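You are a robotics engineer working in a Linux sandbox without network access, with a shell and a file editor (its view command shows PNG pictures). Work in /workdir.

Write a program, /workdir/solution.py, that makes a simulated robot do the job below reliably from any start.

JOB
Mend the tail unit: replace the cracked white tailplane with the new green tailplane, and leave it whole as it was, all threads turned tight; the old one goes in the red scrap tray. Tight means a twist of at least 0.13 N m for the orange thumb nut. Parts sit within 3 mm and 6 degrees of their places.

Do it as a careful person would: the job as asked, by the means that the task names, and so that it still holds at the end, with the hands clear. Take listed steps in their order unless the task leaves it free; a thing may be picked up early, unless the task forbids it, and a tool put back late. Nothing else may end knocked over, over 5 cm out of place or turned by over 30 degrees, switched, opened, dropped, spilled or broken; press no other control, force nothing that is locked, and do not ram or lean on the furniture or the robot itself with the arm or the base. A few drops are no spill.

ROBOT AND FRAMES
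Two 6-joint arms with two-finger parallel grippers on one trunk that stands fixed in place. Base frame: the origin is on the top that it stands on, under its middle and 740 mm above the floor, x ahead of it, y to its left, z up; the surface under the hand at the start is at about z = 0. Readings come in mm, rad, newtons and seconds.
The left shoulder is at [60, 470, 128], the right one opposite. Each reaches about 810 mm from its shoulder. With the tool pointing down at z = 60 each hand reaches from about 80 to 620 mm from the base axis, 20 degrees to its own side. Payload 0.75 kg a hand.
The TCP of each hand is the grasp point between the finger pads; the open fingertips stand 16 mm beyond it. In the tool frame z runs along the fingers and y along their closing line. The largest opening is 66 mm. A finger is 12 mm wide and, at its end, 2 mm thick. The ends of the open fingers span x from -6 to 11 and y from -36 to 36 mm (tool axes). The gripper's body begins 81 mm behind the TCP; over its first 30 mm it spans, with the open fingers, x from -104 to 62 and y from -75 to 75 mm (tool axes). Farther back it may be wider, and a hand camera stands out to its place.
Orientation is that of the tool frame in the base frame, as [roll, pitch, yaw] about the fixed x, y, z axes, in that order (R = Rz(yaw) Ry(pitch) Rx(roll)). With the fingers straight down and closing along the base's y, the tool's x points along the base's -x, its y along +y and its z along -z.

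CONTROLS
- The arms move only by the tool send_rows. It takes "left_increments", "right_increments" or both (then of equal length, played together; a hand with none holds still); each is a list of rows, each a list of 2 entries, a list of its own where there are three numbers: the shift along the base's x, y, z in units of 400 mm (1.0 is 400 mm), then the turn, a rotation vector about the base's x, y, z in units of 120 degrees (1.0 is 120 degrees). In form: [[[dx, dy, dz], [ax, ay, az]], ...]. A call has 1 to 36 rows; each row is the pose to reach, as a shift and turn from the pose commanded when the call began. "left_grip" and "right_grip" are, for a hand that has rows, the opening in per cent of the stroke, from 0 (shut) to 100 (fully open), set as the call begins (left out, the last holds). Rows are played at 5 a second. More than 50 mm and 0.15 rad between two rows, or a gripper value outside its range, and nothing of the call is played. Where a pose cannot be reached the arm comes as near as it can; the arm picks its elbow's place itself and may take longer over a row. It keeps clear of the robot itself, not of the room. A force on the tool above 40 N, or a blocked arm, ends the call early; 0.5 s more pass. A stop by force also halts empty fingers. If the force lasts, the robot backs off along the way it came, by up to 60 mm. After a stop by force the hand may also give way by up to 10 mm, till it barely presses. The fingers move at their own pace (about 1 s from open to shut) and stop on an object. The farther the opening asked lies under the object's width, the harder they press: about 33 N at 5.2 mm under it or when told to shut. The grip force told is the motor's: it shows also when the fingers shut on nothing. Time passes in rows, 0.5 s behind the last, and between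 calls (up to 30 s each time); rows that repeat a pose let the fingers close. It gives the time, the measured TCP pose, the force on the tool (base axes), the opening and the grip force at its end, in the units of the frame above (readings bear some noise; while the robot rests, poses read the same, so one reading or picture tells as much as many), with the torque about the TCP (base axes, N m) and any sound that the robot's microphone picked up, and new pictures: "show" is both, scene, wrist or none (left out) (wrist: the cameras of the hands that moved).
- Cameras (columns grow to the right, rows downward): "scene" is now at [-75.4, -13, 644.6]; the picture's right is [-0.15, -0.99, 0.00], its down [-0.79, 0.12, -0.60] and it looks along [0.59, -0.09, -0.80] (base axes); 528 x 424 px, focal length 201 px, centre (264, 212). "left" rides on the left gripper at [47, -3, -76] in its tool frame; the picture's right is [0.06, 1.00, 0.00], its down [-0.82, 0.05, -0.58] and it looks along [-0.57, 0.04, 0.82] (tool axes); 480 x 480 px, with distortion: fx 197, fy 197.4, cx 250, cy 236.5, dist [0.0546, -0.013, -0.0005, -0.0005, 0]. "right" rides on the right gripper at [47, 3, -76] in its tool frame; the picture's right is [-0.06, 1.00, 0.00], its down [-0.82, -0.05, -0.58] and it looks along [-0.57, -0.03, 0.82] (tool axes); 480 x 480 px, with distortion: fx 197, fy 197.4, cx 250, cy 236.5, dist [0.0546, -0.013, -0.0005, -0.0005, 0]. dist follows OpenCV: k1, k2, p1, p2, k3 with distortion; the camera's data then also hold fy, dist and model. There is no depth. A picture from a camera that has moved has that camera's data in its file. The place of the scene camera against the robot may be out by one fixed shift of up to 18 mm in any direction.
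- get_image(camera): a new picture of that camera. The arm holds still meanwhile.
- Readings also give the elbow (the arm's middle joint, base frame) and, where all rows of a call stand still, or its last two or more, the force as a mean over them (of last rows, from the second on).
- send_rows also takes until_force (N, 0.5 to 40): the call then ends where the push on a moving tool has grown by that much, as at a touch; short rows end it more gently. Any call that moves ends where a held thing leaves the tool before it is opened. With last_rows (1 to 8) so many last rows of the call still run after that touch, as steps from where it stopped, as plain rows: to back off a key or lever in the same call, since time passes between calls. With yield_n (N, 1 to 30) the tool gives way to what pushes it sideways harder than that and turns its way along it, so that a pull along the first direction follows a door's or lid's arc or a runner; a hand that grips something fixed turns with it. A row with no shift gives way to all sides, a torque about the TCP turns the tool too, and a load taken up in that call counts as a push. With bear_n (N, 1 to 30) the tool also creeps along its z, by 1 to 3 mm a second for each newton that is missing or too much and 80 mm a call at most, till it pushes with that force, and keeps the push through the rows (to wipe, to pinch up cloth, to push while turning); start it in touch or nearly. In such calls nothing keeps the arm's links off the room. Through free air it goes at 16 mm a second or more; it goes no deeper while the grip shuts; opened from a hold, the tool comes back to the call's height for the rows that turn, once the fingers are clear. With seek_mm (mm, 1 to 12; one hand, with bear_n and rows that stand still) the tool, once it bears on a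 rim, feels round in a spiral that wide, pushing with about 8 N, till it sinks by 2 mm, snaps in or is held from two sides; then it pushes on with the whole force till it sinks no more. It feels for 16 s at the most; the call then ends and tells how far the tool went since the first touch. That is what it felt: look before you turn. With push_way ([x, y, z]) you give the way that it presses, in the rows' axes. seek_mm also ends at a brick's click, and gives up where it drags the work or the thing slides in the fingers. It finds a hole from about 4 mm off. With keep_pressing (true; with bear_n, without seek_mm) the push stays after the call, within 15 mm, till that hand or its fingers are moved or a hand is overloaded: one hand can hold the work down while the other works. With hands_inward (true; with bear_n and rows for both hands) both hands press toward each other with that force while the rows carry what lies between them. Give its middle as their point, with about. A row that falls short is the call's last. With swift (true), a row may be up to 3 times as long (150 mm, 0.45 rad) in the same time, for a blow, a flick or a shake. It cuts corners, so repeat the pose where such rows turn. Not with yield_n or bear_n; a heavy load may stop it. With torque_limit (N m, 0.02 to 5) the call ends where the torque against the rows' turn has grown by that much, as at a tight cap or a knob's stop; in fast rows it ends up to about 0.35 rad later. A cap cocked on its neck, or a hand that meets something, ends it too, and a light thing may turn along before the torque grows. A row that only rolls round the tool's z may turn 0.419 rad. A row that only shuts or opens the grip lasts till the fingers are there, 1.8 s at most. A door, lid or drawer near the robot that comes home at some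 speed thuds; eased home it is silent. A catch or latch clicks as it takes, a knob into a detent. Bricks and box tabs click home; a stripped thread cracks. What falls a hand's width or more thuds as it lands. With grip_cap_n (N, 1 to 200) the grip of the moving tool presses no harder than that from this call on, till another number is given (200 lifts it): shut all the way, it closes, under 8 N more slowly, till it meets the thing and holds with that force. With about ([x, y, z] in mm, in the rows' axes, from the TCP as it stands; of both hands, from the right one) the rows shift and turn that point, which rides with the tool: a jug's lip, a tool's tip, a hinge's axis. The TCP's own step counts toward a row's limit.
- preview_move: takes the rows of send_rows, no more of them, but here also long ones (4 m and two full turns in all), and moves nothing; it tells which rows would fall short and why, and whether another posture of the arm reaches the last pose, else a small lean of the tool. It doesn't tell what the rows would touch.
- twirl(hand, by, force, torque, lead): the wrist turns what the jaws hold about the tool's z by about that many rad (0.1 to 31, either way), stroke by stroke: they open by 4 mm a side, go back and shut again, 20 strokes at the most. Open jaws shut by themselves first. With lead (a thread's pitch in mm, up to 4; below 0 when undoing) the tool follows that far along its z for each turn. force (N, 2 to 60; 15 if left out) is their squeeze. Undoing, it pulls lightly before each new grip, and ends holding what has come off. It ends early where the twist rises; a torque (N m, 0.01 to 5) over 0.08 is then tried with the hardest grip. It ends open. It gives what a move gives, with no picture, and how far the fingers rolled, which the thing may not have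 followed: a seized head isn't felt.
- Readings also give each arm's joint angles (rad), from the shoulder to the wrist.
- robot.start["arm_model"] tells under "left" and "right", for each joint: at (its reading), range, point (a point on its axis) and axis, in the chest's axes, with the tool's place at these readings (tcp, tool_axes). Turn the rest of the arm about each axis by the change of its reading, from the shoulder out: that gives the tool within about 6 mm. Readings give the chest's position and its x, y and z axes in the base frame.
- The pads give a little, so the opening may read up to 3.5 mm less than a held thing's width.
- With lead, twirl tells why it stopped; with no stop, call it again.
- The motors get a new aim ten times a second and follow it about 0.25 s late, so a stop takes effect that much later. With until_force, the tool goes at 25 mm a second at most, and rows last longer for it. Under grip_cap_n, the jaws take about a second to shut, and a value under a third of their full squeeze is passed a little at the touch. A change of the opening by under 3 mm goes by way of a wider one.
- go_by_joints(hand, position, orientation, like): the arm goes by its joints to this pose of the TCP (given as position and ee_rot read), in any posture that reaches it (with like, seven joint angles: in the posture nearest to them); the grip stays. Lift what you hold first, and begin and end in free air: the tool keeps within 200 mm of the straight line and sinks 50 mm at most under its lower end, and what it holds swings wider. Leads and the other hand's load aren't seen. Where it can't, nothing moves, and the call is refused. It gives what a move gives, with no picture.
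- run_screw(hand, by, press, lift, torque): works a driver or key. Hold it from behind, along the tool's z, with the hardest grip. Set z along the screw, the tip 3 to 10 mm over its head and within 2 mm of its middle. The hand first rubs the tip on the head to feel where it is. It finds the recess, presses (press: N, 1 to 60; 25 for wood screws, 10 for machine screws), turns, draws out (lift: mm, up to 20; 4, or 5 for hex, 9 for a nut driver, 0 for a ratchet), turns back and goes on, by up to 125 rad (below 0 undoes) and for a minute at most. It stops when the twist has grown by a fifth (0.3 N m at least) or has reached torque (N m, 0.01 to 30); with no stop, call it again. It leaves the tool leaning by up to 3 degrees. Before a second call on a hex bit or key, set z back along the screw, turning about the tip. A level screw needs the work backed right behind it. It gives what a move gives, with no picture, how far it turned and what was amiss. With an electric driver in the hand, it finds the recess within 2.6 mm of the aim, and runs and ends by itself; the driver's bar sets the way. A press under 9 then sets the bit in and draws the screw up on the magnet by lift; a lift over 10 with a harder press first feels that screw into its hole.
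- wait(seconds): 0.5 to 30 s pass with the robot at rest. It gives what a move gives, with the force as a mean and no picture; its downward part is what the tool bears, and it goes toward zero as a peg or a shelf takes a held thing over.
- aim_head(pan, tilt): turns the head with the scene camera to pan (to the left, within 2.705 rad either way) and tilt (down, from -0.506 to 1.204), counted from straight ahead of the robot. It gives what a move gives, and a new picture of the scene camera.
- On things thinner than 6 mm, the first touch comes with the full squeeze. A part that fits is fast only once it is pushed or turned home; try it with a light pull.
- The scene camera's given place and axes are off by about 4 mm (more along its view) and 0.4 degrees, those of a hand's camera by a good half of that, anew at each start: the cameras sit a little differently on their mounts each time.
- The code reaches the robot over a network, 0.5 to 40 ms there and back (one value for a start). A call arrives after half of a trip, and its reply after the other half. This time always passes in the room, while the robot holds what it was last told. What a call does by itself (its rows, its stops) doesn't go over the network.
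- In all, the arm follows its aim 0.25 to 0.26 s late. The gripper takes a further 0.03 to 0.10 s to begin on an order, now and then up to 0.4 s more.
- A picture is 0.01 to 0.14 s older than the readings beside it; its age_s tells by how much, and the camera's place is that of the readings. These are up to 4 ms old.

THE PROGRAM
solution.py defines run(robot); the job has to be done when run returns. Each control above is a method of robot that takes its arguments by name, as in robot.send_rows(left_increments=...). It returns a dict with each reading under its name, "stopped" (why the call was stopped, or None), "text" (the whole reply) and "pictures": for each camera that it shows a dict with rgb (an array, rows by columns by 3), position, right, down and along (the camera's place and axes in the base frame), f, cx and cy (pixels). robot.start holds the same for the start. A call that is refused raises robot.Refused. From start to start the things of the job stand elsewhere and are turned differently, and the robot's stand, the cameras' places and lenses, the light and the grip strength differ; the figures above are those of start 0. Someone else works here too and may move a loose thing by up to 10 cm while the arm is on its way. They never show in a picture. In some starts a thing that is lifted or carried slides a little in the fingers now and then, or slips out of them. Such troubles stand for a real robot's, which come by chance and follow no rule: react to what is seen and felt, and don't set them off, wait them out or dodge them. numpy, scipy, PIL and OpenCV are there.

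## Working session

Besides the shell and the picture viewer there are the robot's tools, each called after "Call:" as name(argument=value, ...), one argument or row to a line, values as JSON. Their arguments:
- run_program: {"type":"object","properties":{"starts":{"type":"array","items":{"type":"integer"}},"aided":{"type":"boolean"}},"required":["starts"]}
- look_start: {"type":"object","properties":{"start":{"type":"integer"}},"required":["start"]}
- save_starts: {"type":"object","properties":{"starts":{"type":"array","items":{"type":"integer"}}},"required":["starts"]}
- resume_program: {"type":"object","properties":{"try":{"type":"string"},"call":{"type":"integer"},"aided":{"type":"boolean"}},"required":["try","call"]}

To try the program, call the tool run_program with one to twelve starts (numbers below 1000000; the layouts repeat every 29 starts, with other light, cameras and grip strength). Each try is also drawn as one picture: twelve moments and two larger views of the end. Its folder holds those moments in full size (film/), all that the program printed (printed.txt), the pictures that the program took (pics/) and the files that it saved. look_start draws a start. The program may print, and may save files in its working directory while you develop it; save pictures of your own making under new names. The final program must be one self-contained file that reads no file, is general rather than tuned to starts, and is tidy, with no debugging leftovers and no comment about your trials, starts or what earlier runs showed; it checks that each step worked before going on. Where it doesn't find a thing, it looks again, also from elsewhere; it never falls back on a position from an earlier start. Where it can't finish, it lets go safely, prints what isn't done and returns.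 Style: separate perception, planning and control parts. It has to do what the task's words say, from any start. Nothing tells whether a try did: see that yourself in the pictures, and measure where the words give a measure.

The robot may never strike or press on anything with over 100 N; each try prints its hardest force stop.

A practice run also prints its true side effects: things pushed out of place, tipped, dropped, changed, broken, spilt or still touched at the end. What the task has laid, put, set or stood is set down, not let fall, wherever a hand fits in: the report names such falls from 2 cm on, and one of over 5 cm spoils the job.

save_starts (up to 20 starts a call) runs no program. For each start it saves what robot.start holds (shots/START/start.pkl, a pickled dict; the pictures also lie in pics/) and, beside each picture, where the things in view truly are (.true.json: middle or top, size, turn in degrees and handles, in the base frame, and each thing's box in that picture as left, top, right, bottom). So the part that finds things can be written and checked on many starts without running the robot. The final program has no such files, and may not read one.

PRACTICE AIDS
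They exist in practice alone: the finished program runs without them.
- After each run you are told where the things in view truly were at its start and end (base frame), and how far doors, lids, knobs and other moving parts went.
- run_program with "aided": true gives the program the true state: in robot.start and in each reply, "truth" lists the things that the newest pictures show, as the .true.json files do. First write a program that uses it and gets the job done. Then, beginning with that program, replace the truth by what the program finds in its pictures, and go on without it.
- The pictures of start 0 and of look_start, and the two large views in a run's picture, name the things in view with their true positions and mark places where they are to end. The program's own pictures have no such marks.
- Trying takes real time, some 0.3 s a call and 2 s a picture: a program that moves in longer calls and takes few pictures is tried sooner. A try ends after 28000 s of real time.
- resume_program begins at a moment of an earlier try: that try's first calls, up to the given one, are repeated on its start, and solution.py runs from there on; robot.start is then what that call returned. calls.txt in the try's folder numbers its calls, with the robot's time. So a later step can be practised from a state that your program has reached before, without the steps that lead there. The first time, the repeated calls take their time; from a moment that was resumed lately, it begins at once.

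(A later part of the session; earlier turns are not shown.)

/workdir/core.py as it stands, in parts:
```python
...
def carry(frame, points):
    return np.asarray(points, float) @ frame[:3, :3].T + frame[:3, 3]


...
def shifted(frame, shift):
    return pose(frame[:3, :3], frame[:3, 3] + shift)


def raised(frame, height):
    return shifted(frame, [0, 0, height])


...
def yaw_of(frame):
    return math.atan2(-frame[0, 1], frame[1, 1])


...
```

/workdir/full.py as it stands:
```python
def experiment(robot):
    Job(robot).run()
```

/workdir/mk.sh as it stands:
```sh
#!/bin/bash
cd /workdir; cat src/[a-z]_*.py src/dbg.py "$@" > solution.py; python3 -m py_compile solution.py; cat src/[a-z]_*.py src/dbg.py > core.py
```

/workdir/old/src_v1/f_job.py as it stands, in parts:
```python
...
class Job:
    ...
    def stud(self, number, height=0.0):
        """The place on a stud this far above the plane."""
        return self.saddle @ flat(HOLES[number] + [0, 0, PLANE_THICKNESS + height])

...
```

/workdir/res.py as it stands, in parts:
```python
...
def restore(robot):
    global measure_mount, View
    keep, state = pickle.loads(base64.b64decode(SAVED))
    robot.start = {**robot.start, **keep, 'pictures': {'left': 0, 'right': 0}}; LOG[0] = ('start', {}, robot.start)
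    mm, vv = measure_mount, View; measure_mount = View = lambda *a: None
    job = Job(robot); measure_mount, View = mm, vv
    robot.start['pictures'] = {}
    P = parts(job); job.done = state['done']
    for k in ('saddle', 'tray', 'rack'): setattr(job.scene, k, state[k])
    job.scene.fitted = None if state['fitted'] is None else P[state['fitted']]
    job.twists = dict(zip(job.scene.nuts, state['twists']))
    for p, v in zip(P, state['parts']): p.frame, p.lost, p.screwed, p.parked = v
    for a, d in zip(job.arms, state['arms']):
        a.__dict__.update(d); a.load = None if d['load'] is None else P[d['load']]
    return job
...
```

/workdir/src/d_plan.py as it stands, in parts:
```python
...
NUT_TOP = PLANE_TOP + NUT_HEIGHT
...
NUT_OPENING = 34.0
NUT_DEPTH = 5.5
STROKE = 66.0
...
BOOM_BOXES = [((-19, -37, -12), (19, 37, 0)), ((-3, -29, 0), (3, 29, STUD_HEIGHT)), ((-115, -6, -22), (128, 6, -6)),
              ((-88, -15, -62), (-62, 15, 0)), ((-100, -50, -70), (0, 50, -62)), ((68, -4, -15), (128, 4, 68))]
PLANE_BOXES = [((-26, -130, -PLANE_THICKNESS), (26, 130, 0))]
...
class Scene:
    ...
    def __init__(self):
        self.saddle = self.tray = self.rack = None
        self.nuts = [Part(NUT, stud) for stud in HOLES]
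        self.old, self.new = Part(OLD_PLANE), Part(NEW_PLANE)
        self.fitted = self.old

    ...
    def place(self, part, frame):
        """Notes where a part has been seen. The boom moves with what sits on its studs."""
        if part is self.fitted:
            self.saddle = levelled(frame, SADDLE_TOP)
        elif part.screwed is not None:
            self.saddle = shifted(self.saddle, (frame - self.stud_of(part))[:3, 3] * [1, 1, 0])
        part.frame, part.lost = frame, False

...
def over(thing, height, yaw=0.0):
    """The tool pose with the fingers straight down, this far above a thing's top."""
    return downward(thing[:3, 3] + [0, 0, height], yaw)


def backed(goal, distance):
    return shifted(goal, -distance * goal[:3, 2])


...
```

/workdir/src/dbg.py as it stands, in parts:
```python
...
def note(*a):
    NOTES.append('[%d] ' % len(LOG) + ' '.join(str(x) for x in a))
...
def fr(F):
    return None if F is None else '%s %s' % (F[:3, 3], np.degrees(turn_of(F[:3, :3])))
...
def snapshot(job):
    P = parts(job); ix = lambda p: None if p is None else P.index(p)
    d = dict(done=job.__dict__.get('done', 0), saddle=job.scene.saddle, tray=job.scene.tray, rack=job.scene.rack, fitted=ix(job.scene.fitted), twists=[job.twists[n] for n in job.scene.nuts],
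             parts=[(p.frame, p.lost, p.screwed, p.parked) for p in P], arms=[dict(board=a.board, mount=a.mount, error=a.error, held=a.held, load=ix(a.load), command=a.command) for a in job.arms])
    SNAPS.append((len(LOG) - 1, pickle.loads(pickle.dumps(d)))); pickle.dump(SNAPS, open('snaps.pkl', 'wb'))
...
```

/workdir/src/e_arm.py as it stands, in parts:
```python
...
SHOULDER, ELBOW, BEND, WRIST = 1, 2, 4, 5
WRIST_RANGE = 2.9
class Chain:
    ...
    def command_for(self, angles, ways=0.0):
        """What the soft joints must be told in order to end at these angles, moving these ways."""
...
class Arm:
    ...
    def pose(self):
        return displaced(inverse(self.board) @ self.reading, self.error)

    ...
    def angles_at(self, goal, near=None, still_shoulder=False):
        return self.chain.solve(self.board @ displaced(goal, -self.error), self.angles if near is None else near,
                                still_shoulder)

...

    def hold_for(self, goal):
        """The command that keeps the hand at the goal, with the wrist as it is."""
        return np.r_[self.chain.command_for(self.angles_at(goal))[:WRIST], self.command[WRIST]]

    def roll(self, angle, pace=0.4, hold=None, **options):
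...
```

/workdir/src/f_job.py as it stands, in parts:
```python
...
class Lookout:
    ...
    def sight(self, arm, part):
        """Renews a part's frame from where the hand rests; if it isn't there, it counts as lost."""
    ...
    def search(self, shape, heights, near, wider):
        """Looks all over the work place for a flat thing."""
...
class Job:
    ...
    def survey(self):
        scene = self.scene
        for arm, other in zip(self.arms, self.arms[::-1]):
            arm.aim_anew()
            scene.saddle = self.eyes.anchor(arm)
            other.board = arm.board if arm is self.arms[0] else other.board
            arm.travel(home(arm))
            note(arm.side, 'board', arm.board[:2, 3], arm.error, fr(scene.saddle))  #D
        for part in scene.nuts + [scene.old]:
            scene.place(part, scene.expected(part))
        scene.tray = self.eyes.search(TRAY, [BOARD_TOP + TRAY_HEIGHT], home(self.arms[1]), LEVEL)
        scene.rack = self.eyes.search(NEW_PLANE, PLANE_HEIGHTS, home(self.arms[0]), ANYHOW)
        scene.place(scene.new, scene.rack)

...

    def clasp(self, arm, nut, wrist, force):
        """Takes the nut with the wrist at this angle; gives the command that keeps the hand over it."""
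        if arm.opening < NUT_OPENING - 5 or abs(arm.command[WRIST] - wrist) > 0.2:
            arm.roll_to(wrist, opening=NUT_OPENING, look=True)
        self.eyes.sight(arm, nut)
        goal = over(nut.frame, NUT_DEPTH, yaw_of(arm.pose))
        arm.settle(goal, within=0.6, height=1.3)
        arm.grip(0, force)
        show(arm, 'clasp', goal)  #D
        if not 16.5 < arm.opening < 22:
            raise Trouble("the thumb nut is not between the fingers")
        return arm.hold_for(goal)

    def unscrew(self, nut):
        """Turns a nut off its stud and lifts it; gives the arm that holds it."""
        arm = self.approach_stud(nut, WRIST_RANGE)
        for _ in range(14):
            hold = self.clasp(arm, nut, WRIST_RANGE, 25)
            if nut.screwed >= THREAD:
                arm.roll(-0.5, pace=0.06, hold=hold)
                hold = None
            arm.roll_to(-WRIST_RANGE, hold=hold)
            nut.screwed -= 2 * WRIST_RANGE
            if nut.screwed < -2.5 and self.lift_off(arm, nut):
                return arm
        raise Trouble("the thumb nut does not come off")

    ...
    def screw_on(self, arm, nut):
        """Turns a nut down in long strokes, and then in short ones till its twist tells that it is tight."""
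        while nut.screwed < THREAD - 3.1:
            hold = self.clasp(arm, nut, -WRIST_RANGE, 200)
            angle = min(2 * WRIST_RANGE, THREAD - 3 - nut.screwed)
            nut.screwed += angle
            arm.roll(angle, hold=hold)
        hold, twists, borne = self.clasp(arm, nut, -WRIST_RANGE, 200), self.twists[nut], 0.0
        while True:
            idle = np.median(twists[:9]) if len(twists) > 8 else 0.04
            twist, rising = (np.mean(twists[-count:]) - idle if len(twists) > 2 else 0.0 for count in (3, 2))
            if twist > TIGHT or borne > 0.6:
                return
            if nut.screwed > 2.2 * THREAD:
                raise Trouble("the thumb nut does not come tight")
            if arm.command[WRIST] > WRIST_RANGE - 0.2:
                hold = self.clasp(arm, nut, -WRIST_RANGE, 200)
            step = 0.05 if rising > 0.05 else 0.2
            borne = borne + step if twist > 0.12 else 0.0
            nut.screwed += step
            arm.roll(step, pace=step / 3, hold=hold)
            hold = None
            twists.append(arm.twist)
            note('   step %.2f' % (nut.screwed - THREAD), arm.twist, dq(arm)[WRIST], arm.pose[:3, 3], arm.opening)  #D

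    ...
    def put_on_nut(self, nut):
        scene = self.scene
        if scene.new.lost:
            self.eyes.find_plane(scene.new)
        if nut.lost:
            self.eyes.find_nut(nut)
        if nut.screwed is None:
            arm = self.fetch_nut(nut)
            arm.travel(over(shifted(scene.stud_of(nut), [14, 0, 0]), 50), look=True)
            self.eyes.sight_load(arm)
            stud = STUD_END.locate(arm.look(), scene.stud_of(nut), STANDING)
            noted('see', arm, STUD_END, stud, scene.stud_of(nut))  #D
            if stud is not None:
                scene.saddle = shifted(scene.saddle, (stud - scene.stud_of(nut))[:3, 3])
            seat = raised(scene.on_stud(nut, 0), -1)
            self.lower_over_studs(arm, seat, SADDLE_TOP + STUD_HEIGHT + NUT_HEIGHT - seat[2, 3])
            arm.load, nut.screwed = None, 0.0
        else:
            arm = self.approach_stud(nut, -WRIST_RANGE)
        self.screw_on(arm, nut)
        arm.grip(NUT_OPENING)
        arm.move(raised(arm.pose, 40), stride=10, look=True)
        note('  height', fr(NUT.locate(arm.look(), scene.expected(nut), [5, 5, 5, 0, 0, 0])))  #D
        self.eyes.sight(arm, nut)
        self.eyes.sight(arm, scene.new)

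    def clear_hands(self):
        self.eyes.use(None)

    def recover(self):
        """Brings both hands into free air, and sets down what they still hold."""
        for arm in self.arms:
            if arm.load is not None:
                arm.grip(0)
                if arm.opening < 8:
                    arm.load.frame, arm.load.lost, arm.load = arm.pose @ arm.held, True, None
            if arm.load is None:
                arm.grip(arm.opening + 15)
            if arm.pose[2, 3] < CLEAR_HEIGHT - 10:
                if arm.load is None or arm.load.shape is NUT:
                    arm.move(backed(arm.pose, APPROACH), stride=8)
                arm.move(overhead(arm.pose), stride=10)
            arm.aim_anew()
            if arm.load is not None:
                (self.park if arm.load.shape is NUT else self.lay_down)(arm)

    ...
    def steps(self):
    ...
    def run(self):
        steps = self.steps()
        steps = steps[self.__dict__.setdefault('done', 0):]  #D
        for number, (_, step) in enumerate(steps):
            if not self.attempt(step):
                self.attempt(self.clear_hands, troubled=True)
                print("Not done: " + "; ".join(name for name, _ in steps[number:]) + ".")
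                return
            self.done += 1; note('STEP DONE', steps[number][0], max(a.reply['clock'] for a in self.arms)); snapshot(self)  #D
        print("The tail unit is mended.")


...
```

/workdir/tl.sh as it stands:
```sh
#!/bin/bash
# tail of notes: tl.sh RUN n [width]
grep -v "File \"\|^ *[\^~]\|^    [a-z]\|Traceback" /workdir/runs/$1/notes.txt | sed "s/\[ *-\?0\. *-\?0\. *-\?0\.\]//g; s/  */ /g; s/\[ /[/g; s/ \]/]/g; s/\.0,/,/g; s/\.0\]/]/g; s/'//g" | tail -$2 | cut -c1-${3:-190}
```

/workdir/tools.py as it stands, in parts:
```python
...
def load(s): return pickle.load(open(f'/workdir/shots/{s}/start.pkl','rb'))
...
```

```bash
cd /workdir && ./tl.sh 023_start7 400 170 | grep -v "   step\| step " | awk 'NR>40' | tail -75; grep -n "def hold_for" -A12 old/src_v1/e_arm.py; grep -n "hold_for\|sink" old/src_v1/*.py
```

```text
[104] plane grasp left [-0. 16. 5.5] [119.66 119.66 -15.04] cost 0.00 crowd 0.0
[107] see green l [54.75 249.5 36.] [0. 0. 0.1] d [-0.4 0.2 -0.] share 1.00 ([55, 250, 33], -90, 0)
[107] plane grasp left [0. 16. 5.5] [119.66 119.66 -15.04] cost 0.00 crowd 0.0
[109] see green l [54.75 249.62 36.] d [-0. 0.1 -0.] share 1.00 ([55, 250, 33], -90, 0)
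[112] picked l at [54.61 265.75 41.75] tilt [-0.01 -14.1] yaw -90.0 miss [0.13 -0.13 -0.25] [-0.07 -0.01 0.02] F [0.7, -1.7, 0.8] Mz -0.02 w 51.0 None t 266.8
[112] load green l [54.13 249.28 35.79] [-0.1 0.4 0.2] d [-0. 0.1 -0.6] share 0.99 ([54, 250, 33], -90, 0)
[113] load green l [54.06 250.12 65.76] [0. 0.2 0.5] d share 1.00 ([54, 251, 62], -90, 0)
[116] load green l [-13.28 -6.29 114.34] [-0.3 -2. 3.] d [-0. 0.1 -0.] share 1.00 ([-13, -6, 111], -87, 3)
[117] load green l [-17.21 -2.86 103.8] [0.3 0.3 1.2] d share 1.00 ([-17, -2, 101], -89, 1)
[123] hover l at [-17.51 13.79 111.69] tilt [0.5 -13.79] yaw -89.3 miss [0.44 -0.86 1.21] [-0.44 -0.17 -0.05] F [-1.3, 2.5, -2.1] Mz -0.01 w 51.0 None t 284.1
[124] load green l [-17.24 -2.77 99.1] [0.2 -0.2 1.2] d [-0.1 0.1 0.] share 1.00 ([-17, -2, 96], -89, 0)
[124] probe 7.3 l at [-17.5 13.1 105.53] tilt [0.41 -14.05] yaw -89.4 miss [0.43 -0.17 7.37] [-0.17 -0.24 0.04] F [3.1, -4.7, 2.2] Mz 0.0 w 51.0 None t 286.0
[127] see green l [-16.52 -2.81 86.] [-0. -0. 1.] d [0.2 0.2 -0.] share 0.91 ([-16, -2, 83], -89, 0)
[127] STEP DONE fitting the green tailplane 291.0
[130] spot [-33.74 -219.28 23.] [np.float32(0.007)] ([-34, -219, 16], -154, 0)
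[130] nut grasp right [-33.75 -219. 28.5] yaw -0 lean [0. 0. -1.]
[132] spot [-33.78 -219.16 23.] [np.float32(0.007)] ([-34, -219, 16], -154, 0)
[134] picked r at [-34.05 -218.86 28.79] tilt [0.03 -0.08] yaw -0.0 miss [-0.1 -0.09 -0.29] [0.08 0.03 0.01] F [0.3, 0, 5.1] Mz 0.0 w 18.3 None t 305.7
[134] load nut r [-34.33 -218.56 22.7] [0.1 0. 0.] d [0.2 0.1 -0.] share 0.96 ([-34, -218, 16], -156, 1)
[138] load nut r [-0.67 -28.34 128.94] [-0.2 -0.6 -0.4] d [-0.2 0. 0.2] share 0.94 ([0, -28, 122], -157, 1)
[138] see boom r [-15.55 -29.22 86.] [0. 0. 1.] d [0.5 -0.4 0.] share 0.78 ([-10, -3, 78], -89, 0)
[139] load nut r [-15.01 -28.32 113.3] [0. -0.2 1.2] d [0.4 -0.1 -0.6] share 0.94 ([-15, -28, 107], -155, 1)
[145] hover r at [-15.84 -29.74 120.89] tilt [-0.09 -0.43] yaw 1.1 miss [-0.02 0.5 -1.1] [0.35 -0.12 -0.05] F [2.5, 1.8, 0.1] Mz -0.01 w 18.3 None t 320.9
[146] load nut r [-15.5 -29.43 107.41] [0.1 -0.2 1.] d [-0.1 -0. 0.2] share 0.96 ([-15, -29, 101], -155, 1)
[146] probe 6.0 r at [-15.73 -29.45 113.45] tilt [0.24 0.07] yaw 1.0 miss [-0.12 0.21 6.34] [-0.15 0.21 -0.03] F [2, 3, 1.9] Mz -0.01 w 18.3 None t 323.0
[148] see nut r [-15.72 -29.56 104.8] [-0. -0. 1.] d [-0.2 -0.3 -0.] share 1.00 ([-16, -29, 98], -155, 0)
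[150] clasp r at [-15.94 -29.2 110.95] tilt [-0.26 -0.66] yaw -140.2 miss [0.22 -0.35 -0.65] [0.66 -0.26 -0.06] F [-1.2, -2.7, -0.4] Mz 0.01 w 18.8 None t 330.2
[152] see nut r [-15.53 -29.78 104.06] [-0. -0. 1.] d [0.2 -0.2 -0.] share 1.00 ([-15, -29, 97], -130, 0)
[154] clasp r at [-15.43 -29.4 110.] tilt [0.08 -0.04] yaw -139.9 miss [-0.1 -0.38 -0.44] [0.04 0.08 -0.12] F [2.9, 3.9, 3.6] Mz -0.02 w 19.4 None t 340.8
[156] see nut r [-15.49 -31.03 103.32] [-0. -0. 1.] d [0. -1.3 -0.] share 1.00 ([-15, -31, 96], -98, 0)
[160] clasp r at [-15.45 -30.99 109.23] tilt [-0.23 -0.27] yaw -140.1 miss [-0.04 -0.04 -0.41] [0.27 -0.23 -0.11] F [0.8, 2.1, 0.3] Mz 0.01 w 19.7 None t 353.2
[162] see nut r [-15.72 -31.34 102.58] [-0. -0. 1.] d [-0.2 -0.3 -0.] share 1.00 ([-16, -31, 96], -70, 0)
[164] clasp r at [-15.8 -31.25 107.88] tilt [-0.02 -0.14] yaw -140.1 miss [0.07 -0.08 0.2] [0.14 -0.02 -0.06] F [2.8, 4.1, 0.8] Mz 0.01 w 18.6 None t 364.2
[166] see nut r [-15.98 -32.18 101.84] [-0. -0. 1.] d [-0.3 -0.8 -0.] share 0.98 ([-16, -32, 95], -43, 0)
[173] clasp r at [-16.31 -32.22 107.43] tilt [-0.26 -0.34] yaw -140.2 miss [0.33 0.04 -0.08] [0.34 -0.26 0.12] F [-2.4, -3.8, 0] Mz 0.04 w 19.7 None t 379.5
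[175] see nut r [-15.96 -32.38 101.11] [0. -0. 1.] d [0. -0.2 -0.] share 1.00 ([-16, -32, 94], -14, 0)
[176] clasp r at [-15.71 -31.88 107.48] tilt [0.16 0.09] yaw -140.0 miss [-0.24 -0.51 -0.87] [-0.09 0.16 -0.52] F [1.9, 3.4, 1.1] Mz 0.0 w 19.7 None t 389.1
[178] see nut r [-16.47 -33.15 100.38] [-0. -0. 1.] d [-0.5 -0.8 -0.] share 1.00 ([-16, -33, 93], 20, 0)
[182] clasp r at [-16.94 -33.19 106.01] tilt [-0.18 -0.31] yaw -140.2 miss [0.46 0.04 -0.13] [0.31 -0.18 0.01] F [1.1, 1.1, 0.3] Mz 0.02 w 18.6 None t 401.5
[208] height [-16.92 -33.56 100.07] [0. -0. 1.01]
[208] see nut r [-16.89 -33.56 100.] [0. -0. 1.] d [-0.4 -0.4 0.] share 1.00 ([-17, -33, 93], 157, 0)
[208] see green r [-16.6 -7.1 86.] [-0. 0. -1.2] d [0.8 0.5 -0.] share 0.83 alt 0.83 0.83 ([-16, -7, 82], -91, 0)
[208] STEP DONE tightening the right nut 440.8
[210] spot [-34.81 -288.96 23.] [np.float32(0.007)] ([-35, -288, 16], -155, 0)
[210] nut grasp right [-34.82 -288.76 28.5] yaw -0 lean [0. 0. -1.]
[212] spot [-34.87 -288.93 23.] [np.float32(0.006)] ([-35, -288, 16], -155, 0)
[218] picked r at [-34.42 -288.84 29.23] tilt [0.53 0.25] yaw 0.0 miss [-0.82 0.11 -0.72] [-0.25 0.53 -0.02] F [3, 1.6, 0.7] Mz -0.01 w 18.6 None t 455.9
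[218] load nut r [-35.14 -288.66 22.66] d [0.1 0.1 -0.2] share 0.98 ([-35, -288, 16], -155, 0)
[222] load nut r [-3.21 17.77 128.12] [-0.8 -0.1 -0.6] d [-0.2 0.1 0.1] share 0.96 ([-3, 18, 122], -156, 1)
[222] see boom r [-15.88 18.25 86.] [-0. 0. -1.2] d [0.2 -0.7 0.] share 0.90 ([-10, -7, 78], -91, 0)
[223] load nut r [-15.44 18.56 113.12] [-0.3 0.1 -1.] d [0.3 -0.1 -0.3] share 0.96 ([-16, 19, 107], -157, 0)
[227] hover r at [-15.35 18.27 120.27] tilt [0.38 -0.2] yaw -1.2 miss [0.05 -0.15 -0.12] [0.43 -0.16 0.03] F [2.5, 4.8, 1.2] Mz -0.01 w 18.6 None t 470.5
[228] load nut r [-15.9 18.76 109.11] [-0.1 0. -1.2] d [-0.1 0. 0.4] share 0.92 ([-16, 19, 102], -157, 0)
[228] probe 4.3 r at [-15.17 18.63 115.39] tilt [0.51 0.14] yaw -1.2 miss [-0.13 -0.51 4.75] [0.09 -0.03 0.01] F [2, 2.9, 1.4] Mz 0.0 w 18.6 None t 472.7
[230] see nut r [-15.74 18.33 104.8] [0. 0. -1.2] d [0.1 0.1 -0.] share 1.00 ([-16, 19, 98], -158, 0)
[236] clasp r at [-15.07 18.99 111.56] tilt [0.42 0.57] yaw -137.3 miss [-0.67 -0.66 -1.26] [-0.57 0.42 -0.01] F [-2.7, -4.2, 0.3] Mz -0.03 w 18.3 None t 483.5
[238] see nut r [-16.05 18.09 104.06] [-0. -0. -1.2] d [-0.3 -0.2 0.] share 1.00 ([-16, 19, 98], -132, 0)
[242] clasp r at [-16.16 18.25 110.28] tilt [0.25 0.35] yaw -137.2 miss [0.11 -0.16 -0.72] [-0.35 0.25 -0.01] F [2.5, 4.5, 3] Mz 0.02 w 19.7 None t 496.1
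[244] see nut r [-14.9 16.35 103.32] [0. -0. -1.2] d [1.1 -1.7 0.] share 1.00 ([-15, 17, 97], -103, 0)
[246] clasp r at [-14.97 16.3 109.52] tilt [0.09 0.1] yaw -137.1 miss [0.07 0.05 -0.7] [-0.1 0.09 -0.23] F [1.6, 4.2, 2.4] Mz 0.02 w 19.4 None t 506.7
[248] see nut r [-14.52 15.69 102.59] [0. -0. -1.2] d [0.4 -0.7 0.] share 1.00 ([-14, 16, 96], -77, 0)
[250] clasp r at [-14.41 15.69 108.73] tilt [-0.21 0.03] yaw -137.1 miss [-0.11 -0. -0.64] [-0.03 -0.21 -0.11] F [1.3, 4.5, 2.1] Mz -0.04 w 18.6 None t 517.4
[252] see nut r [-14.22 15.06 101.85] [0. -0. -1.2] d [0.3 -0.6 0.] share 1.00 ([-14, 16, 96], -45, 0)
[253] clasp r at [-13.83 15.28 108.45] tilt [0.1 -0.01] yaw -137.3 miss [-0.38 -0.22 -1.11] [0.01 0.1 -0.18] F [2.5, 3.6, 3.1] Mz -0.05 w 19.7 None t 527.1
[255] see nut r [-13.5 13.93 101.11] [0. -0. -1.2] d [0.7 -1.1 0.] share 1.00 ([-13, 15, 95], -16, 0)
[262] clasp r at [-13.9 13.87 106.69] tilt [-0.21 -0.19] yaw -137.6 miss [0.4 0.06 -0.08] [0.19 -0.21 -0.05] F [3.9, 6.7, 0.9] Mz 0.01 w 19.4 None t 542.6
[264] see nut r [-12.22 12.28 100.38] [0. -0. -1.2] d [1.3 -1.6 0.] share 1.00 ([-12, 13, 94], 18, 0)
[268] clasp r at [-12.38 12.19 106.06] tilt [-0.1 -0.16] yaw -137.9 miss [0.15 0.09 -0.18] [0.16 -0.1 0.23] F [1.4, 3.7, 1.4] Mz 0.01 w 18.3 None t 555.0
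[297] see nut r [-11.47 11.11 100.] [0. 0. -1.2] d [0.8 -1.2 0.] share 1.00 ([-11, 12, 93], 58, 0)
[302] clasp r at [-11.88 10.75 104.67] tilt [-0.2 -0.21] yaw -137.9 miss [0.41 0.36 0.83] [0.21 -0.2 0.01] F [1.7, 2.1, -0.2] Mz -0.02 w 18.6 None t 607.0
[328] height [-10.26 8.91 100.28] [-0. -0. -1.22]
[328] see nut r [-10.16 8.88 100.] [-0. -0. -1.2] d [1.3 -2.2 0.] share 1.00 ([-10, 9, 93], -166, 0)
[328] see green r [-13.09 -16.43 86.] [-0. 0. -6.4] d [-2.4 0.7 -0.] share 0.74 alt 0.74 0.74 ([-13, -16, 82], -96, 0)
[328] STEP DONE tightening the left nut 646.7
[330] STEP DONE taking the hands away 651.8
180:    def hold_for(self, goal, sink=0.0):
181-        """The command that keeps the hand at the goal, leaning down by `sink`, with the wrist as it is."""
182-        angles, lower = self.angles_at(goal), self.angles_at(raised(goal, -sink))
183-        command = self.chain.command_for(lower, np.clip((lower - angles) / 0.0005, -1, 1))
184-        return np.r_[command[:WRIST], self.command[WRIST]]
185-
186-    def roll(self, angle, pace=0.4, hold=None, **options):
187-        """Turns the wrist alone, clockwise from above, while the other joints keep their command."""
188-        hold = self.command if hold is None else hold
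189-        shares = np.linspace(0, 1, max(1, math.ceil(abs(angle) / pace)) + 1)
190-        commands = [hold + angle * share * np.eye(6)[WRIST] for share in shares]
191-        waiting = [self.command] * 2 if "opening" in options else []
192-        self.play(waiting + commands + commands[-1:], **options)
old/src_v1/e_arm.py:180:    def hold_for(self, goal, sink=0.0):
old/src_v1/e_arm.py:181:        """The command that keeps the hand at the goal, leaning down by `sink`, with the wrist as it is."""
old/src_v1/e_arm.py:182:        angles, lower = self.angles_at(goal), self.angles_at(raised(goal, -sink))
old/src_v1/f_job.py:125:            hold = arm.hold_for(goal)
old/src_v1/f_job.py:196:        return arm.hold_for(goal, sink=1.0)
```

```bash
cd /workdir && python3 - <<'E'
import re
def sub(path, a, b, n=1):
    s=open(path).read(); assert s.count(a)>=1, (path,a); open(path,'w').write(s.replace(a,b) if n==0 else s.replace(a,b,n))
sub('src/e_arm.py','''    def hold_for(self, goal):
        """The command that keeps the hand at the goal, with the wrist as it is."""
        return np.r_[self.chain.command_for(self.angles_at(goal))[:WRIST], self.command[WRIST]]
''','''    def hold_for(self, goal, sink):
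        """The command that keeps the hand at the goal, leaning down by `sink`, with the wrist as it is."""
        angles, lower = self.angles_at(goal), self.angles_at(raised(goal, -sink))
        command = self.chain.command_for(lower, np.clip((lower - angles) / 0.0005, -1, 1))
        return np.r_[command[:WRIST], self.command[WRIST]]
''')
sub('src/d_plan.py','((-100, -50, -70), (0, 50, -62))','((-100, -50, -70), (0, 50, -57))')
sub('src/d_plan.py','NUT_DEPTH = 5.5','NUT_DEPTH = 6.5')
sub('src/f_job.py','''    def clasp(self, arm, nut, wrist, force):
        """Takes the nut with the wrist at this angle; gives the command that keeps the hand over it."""''','''    def clasp(self, arm, nut, wrist, force, sink):
        """Takes the nut with the wrist at this angle; gives the command that leans the hand on it."""''')
sub('src/f_job.py','return arm.hold_for(goal)','return arm.hold_for(goal, sink)')
sub('src/f_job.py','hold = self.clasp(arm, nut, WRIST_RANGE, 25)','hold = self.clasp(arm, nut, WRIST_RANGE, 25, 0.0)')
sub('src/f_job.py','''            hold = self.clasp(arm, nut, -WRIST_RANGE, 200)
            angle =''','''            hold = self.clasp(arm, nut, -WRIST_RANGE, 200, 1.5)
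            angle =''')
sub('src/f_job.py','self.clasp(arm, nut, -WRIST_RANGE, 200), self','self.clasp(arm, nut, -WRIST_RANGE, 200, 1.0), self')
sub('src/f_job.py','''            if arm.command[WRIST] > WRIST_RANGE - 0.2:
                hold = self.clasp(arm, nut, -WRIST_RANGE, 200)''','''            if arm.command[WRIST] > WRIST_RANGE - 0.2 or arm.pose[2, 3] < NUT_TOP + NUT_DEPTH - 2.8:
                hold = self.clasp(arm, nut, -WRIST_RANGE, 200, 1.0)''')
E
./mk.sh full.py; cat > drift.py <<'E'
"""drift.py RUNPREFIX: per-run summary"""
import sys,glob,pickle,re,numpy as np
for d in sorted(glob.glob('runs/'+sys.argv[1]+'*')):
    N=open(d+'/notes.txt').read().split('\n')
    out=[]; last=None
    for l in N:
        m=re.search(r'see (green|white) . \[ *(\S+) +(\S+) +86\. *\] \[ *\S+ +\S+ +(\S+?) *\]',l)
        if m: last=tuple(float(x) for x in m.groups()[1:])
        m=re.search(r'(lift) \[ *(\S+) +(\S+) +86\. *\] \[ *\S+ +\S+ +(\S+?) *\]',l)
        if m: last=tuple(float(x) for x in m.groups()[1:])
        if 'STEP DONE' in l and re.search('taking off|fitting|tightening',l) and last: out.append('%.0f,%.0f,%.0f'%(last[0]+20,last[1],last[2]))
    st=[float(re.search(r'step (\S+)',l).group(1)) for l in N if ' step ' in l]
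    ends=[a for a,b in zip(st,st[1:]+[-99]) if b<a]
    hs=[re.search(r'height \[.*? +(\S+?) *\]',l).group(1) for l in N if 'height [' in l]
    t=[l.split()[-1] for l in N if 'STEP DONE' in l][-1:]
    tr=[l.split('TROUBLE')[1].strip()[:50] for l in N if 'TROUBLE' in l]
    print(d[5:],' | '.join(out),'end',ends,'h',hs,'t',t,tr, open(d+'/printed.txt').read().strip().split('\n')[-1][:40])
E
python3 drift.py 023; python3 drift.py 019
```

```text
023_start4 3,4,3 | 3,4,3 | 3,4,3 | 3,4,3 | 3,4,3 end [0.5, 1.15] h ['99.34', '98.81'] t ['601.7'] [] The tail unit is mended.
023_start7 1,-2,0 | 4,-3,1 | 4,-3,1 | 4,-3,1 | 4,-3,1 end [0.9, 6.65] h ['100.07', '100.28'] t ['651.8'] [] The tail unit is mended.
019_start1  end [1.1, 0.9] h [] t ['462.1'] [] EXC <run_path>.Trouble: a thing is not w
019_start10  end [] h [] t ['269.3'] [] EXC <run_path>.Trouble: a thing is not w
019_start11  end [] h [] t ['271.1'] [] EXC <run_path>.Trouble: a thing is not w
019_start12  end [0.8] h [] t ['471.5'] [] EXC <run_path>.Trouble: a thing is not w
019_start2  end [1.05, 0.7] h [] t ['473.2'] [] 
019_start3  end [] h [] t ['225.2'] [] EXC <run_path>.Trouble: stopped in row 2
019_start4  end [2.8] h [] t ['275.7'] [] EXC <run_path>.Trouble: a thing is not w
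019_start5  end [0.7, 0.95] h [] t ['485.9'] [] 
019_start6  end [1.1, 1.15] h [] t ['280.1'] [] 
019_start7  end [] h [] t ['256.6'] [] EXC <run_path>.Trouble: a thing is not wTraceback (most recent call last):
  File "/workdir/drift.py", line 12, in <module>
    st=[float(re.search(r'step (\S+)',l).group(1)) for l in N if ' step ' in l]
        ~~~~~^^^^^^^^^^^^^^^^^^^^^^^^^^^^^^^^^^^^^
ValueError: could not convert string to float: 'in'
```

Call:
run_program(
  starts=[4,7,11,3,9,28],
  aided=true,
)

```text
start 4: the program ran to its end; ended at 605 s after 291 calls; force stops 0; side effects: none; picture: runs/024_start4/film.png
truly, at the start (base frame, mm): new green tailplane middle [395.0, 300.0, 33.0], turned -90.0 degrees; orange thumb nut middle [320.0, 76.0, 93.0], turned -90.0 degrees; orange thumb nut middle [320.0, 24.0, 93.0], turned -90.0 degrees; cracked white tailplane middle [320.0, 50.0, 82.0], turned -90.0 degrees; tail scrap top [415.0, -185.0, 13.0], turned -90.0 degrees; tail boom middle [326.0, 50.0, 78.0], turned -90.0 degrees; red scrap tray middle [415.0, -185.0, 24.0], turned -90.0 degrees; tail repair board middle [340.0, 50.0, 15.0], turned -90.0 degrees; tail leaflet middle [599.0, 86.0, 133.0], turned -90.0 degrees
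truly, at the end (base frame, mm): new green tailplane middle [329.0, 53.0, 82.0], turned -92.0 degrees; orange thumb nut middle [330.0, 78.0, 93.0], turned -93.0 degrees; orange thumb nut middle [327.0, 26.0, 93.0], turned -69.0 degrees; cracked white tailplane middle [416.0, -184.0, 17.0], turned -90.0 degrees; tail scrap top [416.0, -186.0, 13.0], turned -90.0 degrees; red scrap tray middle [416.0, -186.0, 24.0], turned -90.0 degrees; tail boom middle [335.0, 52.0, 78.0], turned -92.0 degrees; tail repair board middle [340.0, 49.0, 15.0], turned -90.0 degrees; tail leaflet middle [599.0, 86.0, 133.0], turned -90.0 degrees
The tail unit is mended.

start 7: the program ran to its end; ended at 609 s after 295 calls; force stops 0; side effects: none; picture: runs/024_start7/film.png
truly, at the start (base frame, mm): new green tailplane middle [395.0, 200.0, 33.0], turned -90.0 degrees; orange thumb nut middle [320.0, -24.0, 93.0], turned -90.0 degrees; orange thumb nut middle [320.0, -76.0, 93.0], turned -90.0 degrees; cracked white tailplane middle [320.0, -50.0, 82.0], turned -90.0 degrees; tail scrap top [415.0, -285.0, 13.0], turned -90.0 degrees; tail boom middle [326.0, -50.0, 78.0], turned -90.0 degrees; red scrap tray middle [415.0, -285.0, 24.0], turned -90.0 degrees; tail repair board middle [340.0, -50.0, 15.0], turned -90.0 degrees; tail leaflet middle [615.0, -3.0, 133.0], turned -89.0 degrees
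truly, at the end (base frame, mm): new green tailplane middle [326.0, -48.0, 82.0], turned -87.0 degrees; orange thumb nut middle [325.0, -23.0, 93.0], turned -175.0 degrees; orange thumb nut middle [329.0, -75.0, 93.0], turned 167.0 degrees; cracked white tailplane middle [416.0, -282.0, 17.0], turned -89.0 degrees; tail scrap top [415.0, -284.0, 13.0], turned -90.0 degrees; red scrap tray middle [415.0, -284.0, 24.0], turned -90.0 degrees; tail boom middle [333.0, -49.0, 78.0], turned -86.0 degrees; tail repair board middle [340.0, -49.0, 15.0], turned -90.0 degrees; tail leaflet middle [615.0, -3.0, 133.0], turned -89.0 degrees
The tail unit is mended.

start 11: the program ran to its end; ended at 624 s after 313 calls; force stops 0; side effects: none; picture: runs/024_start11/film.png
truly, at the start (base frame, mm): new green tailplane middle [345.0, 250.0, 33.0], turned -90.0 degrees; orange thumb nut middle [270.0, 26.0, 93.0], turned -90.0 degrees; orange thumb nut middle [270.0, -26.0, 93.0], turned -90.0 degrees; cracked white tailplane middle [270.0, 0.0, 82.0], turned -90.0 degrees; tail scrap top [365.0, -235.0, 13.0], turned -90.0 degrees; tail boom middle [276.0, 0.0, 78.0], turned -90.0 degrees; tail repair board middle [290.0, 0.0, 15.0], turned -90.0 degrees; tail leaflet middle [553.0, 33.0, 133.0], turned -91.0 degrees; red scrap tray middle [365.0, -235.0, 24.0], turned -90.0 degrees
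truly, at the end (base frame, mm): new green tailplane middle [272.0, 1.0, 82.0], turned -90.0 degrees; orange thumb nut middle [271.0, 27.0, 93.0], turned -66.0 degrees; orange thumb nut middle [271.0, -25.0, 93.0], turned 172.0 degrees; cracked white tailplane middle [365.0, -234.0, 17.0], turned -90.0 degrees; tail scrap top [365.0, -235.0, 13.0], turned -90.0 degrees; red scrap tray middle [365.0, -235.0, 24.0], turned -90.0 degrees; tail boom middle [278.0, 1.0, 78.0], turned -90.0 degrees; tail repair board middle [290.0, 0.0, 15.0], turned -90.0 degrees; tail leaflet middle [553.0, 33.0, 133.0], turned -91.0 degrees
The tail unit is mended.

start 3: the program ran to its end; ended at 614 s after 309 calls; force stops 0; side effects: none; picture: runs/024_start3/film.png
truly, at the start (base frame, mm): new green tailplane middle [395.0, 200.0, 33.0], turned -90.0 degrees; orange thumb nut middle [320.0, -24.0, 93.0], turned -90.0 degrees; orange thumb nut middle [320.0, -76.0, 93.0], turned -90.0 degrees; cracked white tailplane middle [320.0, -50.0, 82.0], turned -90.0 degrees; tail scrap top [415.0, -285.0, 13.0], turned -90.0 degrees; tail boom middle [326.0, -50.0, 78.0], turned -90.0 degrees; tail repair board middle [340.0, -50.0, 15.0], turned -90.0 degrees; tail leaflet middle [598.0, -34.0, 133.0], turned -92.0 degrees; red scrap tray middle [415.0, -285.0, 24.0], turned -90.0 degrees
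truly, at the end (base frame, mm): new green tailplane middle [327.0, -55.0, 82.0], turned -90.0 degrees; orange thumb nut middle [327.0, -30.0, 93.0], turned 168.0 degrees; orange thumb nut middle [327.0, -82.0, 93.0], turned 179.0 degrees; cracked white tailplane middle [415.0, -284.0, 17.0], turned -90.0 degrees; tail scrap top [415.0, -284.0, 13.0], turned -90.0 degrees; red scrap tray middle [415.0, -284.0, 24.0], turned -90.0 degrees; tail boom middle [334.0, -56.0, 78.0], turned -90.0 degrees; tail repair board middle [340.0, -49.0, 15.0], turned -90.0 degrees; tail leaflet middle [598.0, -34.0, 133.0], turned -92.0 degrees
The tail unit is mended.

start 9: the program ran to its end; ended at 601 s after 278 calls; force stops 0; side effects: none; picture: runs/024_start9/film.png
truly, at the start (base frame, mm): new green tailplane middle [295.0, 250.0, 33.0], turned -90.0 degrees; orange thumb nut middle [220.0, 26.0, 93.0], turned -90.0 degrees; orange thumb nut middle [220.0, -26.0, 93.0], turned -90.0 degrees; cracked white tailplane middle [220.0, 0.0, 82.0], turned -90.0 degrees; tail scrap top [315.0, -235.0, 13.0], turned -90.0 degrees; tail leaflet middle [510.0, 32.0, 133.0], turned -91.0 degrees; red scrap tray middle [315.0, -235.0, 24.0], turned -90.0 degrees; tail boom middle [226.0, 0.0, 78.0], turned -90.0 degrees; tail repair board middle [240.0, 0.0, 15.0], turned -90.0 degrees
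truly, at the end (base frame, mm): new green tailplane middle [220.0, 1.0, 82.0], turned -90.0 degrees; orange thumb nut middle [220.0, 26.0, 93.0], turned -51.0 degrees; orange thumb nut middle [220.0, -26.0, 93.0], turned 175.0 degrees; cracked white tailplane middle [313.0, -235.0, 17.0], turned -90.0 degrees; tail scrap top [315.0, -235.0, 13.0], turned -90.0 degrees; red scrap tray middle [315.0, -235.0, 24.0], turned -90.0 degrees; tail boom middle [227.0, 0.0, 78.0], turned -90.0 degrees; tail repair board middle [240.0, 0.0, 15.0], turned -90.0 degrees; tail leaflet middle [510.0, 32.0, 133.0], turned -91.0 degrees
The tail unit is mended.

start 28: the program ran to its end; ended at 607 s after 289 calls; force stops 0; side effects: none; picture: runs/024_start28/film.png
truly, at the start (base frame, mm): new green tailplane middle [395.0, 250.0, 33.0], turned -90.0 degrees; orange thumb nut middle [320.0, 26.0, 93.0], turned -90.0 degrees; orange thumb nut middle [320.0, -26.0, 93.0], turned -90.0 degrees; cracked white tailplane middle [320.0, 0.0, 82.0], turned -90.0 degrees; tail scrap top [415.0, -235.0, 13.0], turned -90.0 degrees; tail boom middle [326.0, 0.0, 78.0], turned -90.0 degrees; red scrap tray middle [415.0, -235.0, 24.0], turned -90.0 degrees; tail repair board middle [340.0, 0.0, 15.0], turned -90.0 degrees; tail leaflet middle [601.0, -90.0, 133.0], turned -89.0 degrees
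truly, at the end (base frame, mm): new green tailplane middle [321.0, -1.0, 82.0], turned -90.0 degrees; orange thumb nut middle [322.0, 24.0, 93.0], turned -48.0 degrees; orange thumb nut middle [322.0, -28.0, 93.0], turned 158.0 degrees; cracked white tailplane middle [416.0, -234.0, 17.0], turned -90.0 degrees; tail scrap top [415.0, -235.0, 13.0], turned -90.0 degrees; red scrap tray middle [415.0, -235.0, 24.0], turned -90.0 degrees; tail boom middle [328.0, -2.0, 78.0], turned -90.0 degrees; tail leaflet middle [601.0, -90.0, 133.0], turned -89.0 degrees; tail repair board middle [340.0, 0.0, 15.0], turned -90.0 degrees
The tail unit is mended.
```

```bash
cd /workdir && sed -i "s/if ' step ' in l\]/if '   step ' in l]/" drift.py && python3 drift.py 024; ./tl.sh 024_start4 400 150 | grep "see nut\|see green\|lift\|STEP\|see white\|see boom" | cut -c1-110 | head -70
```

```text
024_start11 0,-1,-0 | -0,1,1 | -0,1,1 | -0,1,1 | -0,1,1 end [0.8, 1.2] h ['100.12', '98.86'] t ['624.2'] [] The tail unit is mended.
024_start28 1,-2,0 | 1,-1,1 | 1,-1,1 | 1,-1,1 | 1,-1,1 end [0.95, 0.5] h ['100.62', '100.04'] t ['607.1'] [] The tail unit is mended.
024_start3 0,-2,0 | 6,-8,0 | 6,-8,0 | 6,-8,0 | 6,-8,0 end [0.5, 0.75] h ['99.83', '99.84'] t ['614.4'] [] The tail unit is mended.
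024_start4 1,1,2 | 1,1,2 | 1,1,2 | 1,1,2 | 1,1,2 end [1.3, 1.0] h ['99.03', '99.56'] t ['604.7'] [] The tail unit is mended.
024_start7 0,-0,1 | 3,-2,1 | 3,-2,1 | 3,-2,1 | 3,-2,1 end [0.75, 0.45] h ['100.52', '100.01'] t ['608.5'] [] The tail unit is mended.
024_start9 -0,-1,-0 | -0,-1,0 | -0,-1,0 | -0,-1,0 | -0,-1,0 end [0.85, 0.75] h ['99.61', '98.53'] t ['601.0'] [] The tail unit is mended.
[11] STEP DONE finding the parts 14.8
[13] see nut l [-19.91 -26.09 100.] [0. 0. 0.1] d [0.1 0.3 -0.] share 0.90 ([-20, -26, 93], -90, 0)
[14] see nut l [-19.94 -26.41 100.] [0. 0. 0.1] d [-0. -0.3 -0.] share 1.00 ([-20, -26, 93], -90, 0)
[19] see nut l [-19.52 -26.05 100.74] [-0. 0. 0.1] d [0.4 0.4 -0.] share 0.94 ([-20, -25, 94], -120, 0)
[22] see nut l [-19.53 -26.11 101.47] [0. 0. 0.1] d [-0. -0.1 -0.] share 0.92 ([-20, -26, 94], -144, 0)
[26] see nut l [-18.72 -24.8 102.21] [-0. 0. 0.1] d [0.8 1.3 -0.] share 1.00 ([-19, -24, 95], -177, 0)
[31] see nut l [-18.62 -24.82 102.95] [0. 0. 0.1] d [0.1 -0. -0.] share 0.92 ([-19, -24, 96], 154, 0)
[35] see nut l [-18.14 -24.12 103.69] [0. 0. 0.1] d [0.5 0.7 -0.] share 0.94 ([-18, -24, 97], 128, 0)
[38] see nut l [-18.18 -24.08 104.43] [0. 0. 0.1] d share 0.94 ([-18, -24, 97], 98, 0)
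[41] lift [-19. 0.94 86.] [-0. 0. 1.62] 0.72 0.31 ([-19, 2, 82], -89, 0)
[48] see nut l [-34.25 220.07 23.] d [0.8 0.1 0.] share 1.00 ([-34, 221, 16], -38, 0)
[48] STEP DONE taking off the right nut 115.5
[51] see nut l [-19.34 27.98 100.] [0. 0. 1.6] d [0.4 1.1 -0.] share 0.88 ([-19, 28, 93], -89, 0)
[52] see nut l [-19.44 27.83 100.] [0. 0. 1.6] d [-0.1 -0.1 -0.] share 0.98 ([-19, 28, 93], -89, 0)
[57] see nut l [-19.64 28.21 100.74] [0. 0. 1.6] d [-0.2 0.4 -0.] share 0.98 ([-20, 29, 94], -118, 0)
[61] see nut l [-19.53 28.21 101.48] [0. 0. 1.6] d [0.1 0. -0.] share 1.00 ([-20, 29, 94], -142, 0)
[64] see nut l [-18.69 29.35 102.21] [0. 0. 1.6] d [0.8 1.1 -0.] share 0.96 ([-19, 30, 95], -178, 0)
[68] see nut l [-17.86 30.69 102.95] [0. 0. 1.6] d [0.8 1.3 -0.] share 0.83 alt 0.83 0.83 ([-18, 31, 96], 153,
[72] see nut l [-17.88 30.56 103.69] [0. 0. 1.6] d [-0. -0.1 -0.] share 0.94 ([-18, 31, 97], 128, 0)
[77] see nut l [-17.86 31.32 104.43] [0. 0. 1.6] d [0. 0.8 -0.] share 0.98 ([-18, 32, 97], 92, 0)
[81] lift [-16.95 5.47 86.01] [0. 0. 2.26] 0.74 0.30 ([-17, 6, 83], -88, 0)
[89] see nut l [-34.61 290.18 23.] d [0.4 0.2 0.] share 1.00 ([-35, 291, 16], -48, 0)
[89] STEP DONE taking off the left nut 218.9
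[92] see white r [-16.95 5.68 86.01] [0. 0. 2.2] d [0. 0.2 0.] share 0.94 ([-17, 6, 83], -88, 0)
[94] see white r [-17.21 5.03 86.51] [0. 0. 2.1] d [-0.3 -0.7 0.5] share 0.93 ([-17, 6, 83], -88, 0)
[103] see white r [75.52 -233.47 19.07] [0. -0. 0.4] d [0.9 0.2 0.] share 0.93 ([76, -234, 17], -90, 0)
[103] STEP DONE laying the white tailplane in the tray 250.1
[103] STEP DONE making the right nut ready 250.1
[103] STEP DONE making the left nut ready 250.1
[107] see boom l [-17.52 5.69 79.] [0. -0. 2.5] d [-0.3 0.7 0.] share 0.94 ([-10, 6, 78], -88, 0)
[109] see green l [54.83 249.1 36.] [0. 0. 0.1] d [-0.6 -0.2 0.] share 0.88 ([55, 250, 33], -90, 0)
[111] see green l [54.8 249.39 36.] [0. 0. 0.1] d [-0. 0.3 0.] share 0.97 ([55, 250, 33], -90, 0)
[125] see green l [-16.88 5.89 86.] [-0. -0. 2.4] d [0.6 0.2 0.] share 0.91 ([-17, 7, 83], -88, 0)
[125] STEP DONE fitting the green tailplane 295.7
[138] see boom l [-16.31 -20.6 86.] [-0. 0. 2.4] d [-0.5 -0.5 0.] share 1.00 ([-10, 6, 78], -88, 0)
[148] see nut l [-15.81 -20.69 104.8] [0. 0. 2.4] d [0.5 -0.1 -0.] share 1.00 ([-16, -20, 98], -20, 0)
[157] see nut l [-15.7 -20.95 104.06] [0. 0. 2.4] d [0.1 -0.3 -0.] share 0.95 ([-16, -20, 97], 9, 0)
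[161] see nut l [-15.61 -21.11 103.32] [0. 0. 2.4] d [0.1 -0.2 -0.] share 1.00 ([-15, -21, 96], 37, 0)
[166] see nut l [-15.33 -21.35 102.58] [0. 0. 2.4] d [0.3 -0.2 -0.] share 1.00 ([-15, -21, 96], 68, 0)
[170] see nut l [-14.71 -21.54 101.84] [0. 0. 2.4] d [0.6 -0.2 -0.] share 1.00 ([-15, -21, 95], 97, 0)
[177] see nut l [-14.31 -21.76 101.11] [-0. 0. 2.4] d [0.4 -0.2 -0.] share 1.00 ([-14, -21, 94], 121, 0)
[182] see nut l [-14.24 -21.81 100.38] [-0. 0. 2.4] d [0.1 -0.1 -0.] share 1.00 ([-14, -21, 93], 160, 0)
[212] see nut l [-13.89 -22.18 100.] [-0. 0. 2.4] d [0.3 -0.4 -0.] share 0.92 ([-14, -22, 93], -68, 0)
[212] see green l [-13.54 4.31 86.] [-0. -0. -0.8] d [1.4 0.5 -0.] share 0.76 alt 0.76 0.76 ([-13, 4, 82], -91
[212] STEP DONE tightening the right nut 450.5
[223] see boom l [-13.53 29.66 86.] [-0. -0. -0.8] d [-0.4 -0.7 0.] share 0.93 ([-7, 4, 78], -91, 0)
[232] see nut l [-13.27 29.47 104.8] [-0. 0. -0.8] d [0.3 -0.2 -0.] share 1.00 ([-13, 30, 98], -50, 0)
[236] see nut l [-12.7 29.48 104.06] [-0. 0. -0.8] d [0.6 0. -0.] share 1.00 ([-12, 30, 97], -20, 0)
[242] see nut l [-12.57 29.32 103.32] [-0. 0. -0.8] d [0.1 -0.2 -0.] share 1.00 ([-12, 30, 96], 9, 0)
[246] see nut l [-12.46 29.24 102.58] [-0. 0. -0.8] d [0.1 -0.1 -0.] share 0.97 ([-12, 29, 96], 30, 0)
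[250] see nut l [-12.07 29.08 101.84] [-0. 0. -0.8] d [0.4 -0.2 -0.] share 1.00 ([-12, 29, 95], 60, 0)
[256] see nut l [-11.73 28.89 101.11] [-0. 0. -0.8] d [0.3 -0.2 -0.] share 0.97 ([-11, 29, 94], 87, 0)
[261] see nut l [-11.61 28.81 100.38] [-0. 0. -0.8] d [0.1 -0.1 -0.] share 1.00 ([-11, 29, 93], 122, 0)
[290] see nut l [-10.95 28.44 100.] [-0. 0. -0.8] d [0.7 -0.4 -0.] share 1.00 ([-10, 28, 93], -93, 0)
[290] see green l [-11.98 7.59 86.] [-0. -0. -2.7] d [-0.6 5.1 -0.] share 0.62 alt 0.62 0.61 ([-11, 3, 82], -9
[290] STEP DONE tightening the left nut 597.6
[292] STEP DONE taking the hands away 604.7
```

```bash
cd /workdir && cat > sub.py <<'E'
def sub(path, a, b, n=1):
    path='/workdir/src/'+path
    s=open(path).read(); assert s.count(a)>=1, (path,a); assert n==0 or s.count(a)==1, ('many',path,a); open(path,'w').write(s.replace(a,b))
E
python3 - <<'E'
from sub import sub
sub('d_plan.py','self.saddle = self.tray = self.rack = None','self.saddle = self.origin = self.tray = self.rack = None')
sub('d_plan.py','''def backed(goal, distance):''','''def clasp_pose(scene, nut, yaw):
    """The tool pose that takes a nut on its stud. Closing fingers nudge the unit: toward where it first stood."""
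    goal = over(nut.frame, NUT_DEPTH, yaw)
    astray = (carry(scene.origin, nut.stud) - goal[:3, 3]) @ goal[:3, 1]
    return shifted(goal, np.clip(astray / 2, -0.9, 0.9) * goal[:3, 1])


def backed(goal, distance):''')
sub('f_job.py','goal = over(nut.frame, NUT_DEPTH, yaw_of(arm.pose))','goal = clasp_pose(self.scene, nut, yaw_of(arm.pose))')
sub('f_job.py','''        for part in scene.nuts + [scene.old]:
''','''        scene.origin = scene.saddle
        for part in scene.nuts + [scene.old]:
''')
sub('f_job.py','''        self.eyes.sight(arm, scene.new)

''','''        self.eyes.sight(arm, scene.new)
        scene.place(nut, nut.frame)

''')
sub('f_job.py','''        """Brings both hands into free air, and sets down what they still hold."""
''','''        """Brings both hands into free air, and sets down what they still hold."""
        if self.scene.fitted is not None:
            self.scene.fitted.lost = True
''')
sub('dbg.py','saddle=job.scene.saddle,','saddle=job.scene.saddle, origin=job.scene.origin,')
sub('f_job.py',"note('STEP DONE', steps[number][0],","note('STEP DONE', steps[number][0], fr(self.scene.saddle),")
E
sed -i "s/for k in ('saddle', 'tray', 'rack'): setattr(job.scene, k, state\[k\])/for k in ('saddle', 'tray', 'rack', 'origin'): setattr(job.scene, k, state.get(k, state['saddle']))/" res.py
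cat > drift.py <<'E'
"""drift.py RUNPREFIX: per-run summary"""
import sys,glob,pickle,re,math,numpy as np
for d in sorted(glob.glob('runs/'+sys.argv[1]+'*')):
    N=open(d+'/notes.txt').read().split('\n')
    S=pickle.load(open(d+'/snaps.pkl','rb')); out=[]
    for k in (3,9):
        s=[x[1]['saddle'] for x in S if x[1]['done']==k]
        if s: out.append('%.1f,%.1f,%.0f'%(s[0][0,3]+20,s[0][1,3],math.degrees(math.atan2(-s[0][0,1],s[0][1,1]))))
    st=[float(re.search(r'step (\S+)',l).group(1)) for l in N if '   step ' in l]
    ends=[a for a,b in zip(st,st[1:]+[-99]) if b<a]
    hs=[re.search(r'height \[.*? +(\S+?) *\]',l).group(1) for l in N if 'height [' in l]
    t=[l.split()[-1] for l in N if 'STEP DONE' in l][-1:]
    tr=[l.split()[0]+l.split('TROUBLE')[1].strip()[:50] for l in N if 'TROUBLE' in l]
    print(d[5:],' | '.join(out),'end',*ends,'h',*hs,'t',*t,tr, open(d+'/printed.txt').read().strip().split('\n')[-1][:40])
E
./mk.sh full.py
```

```text
(no output)
```

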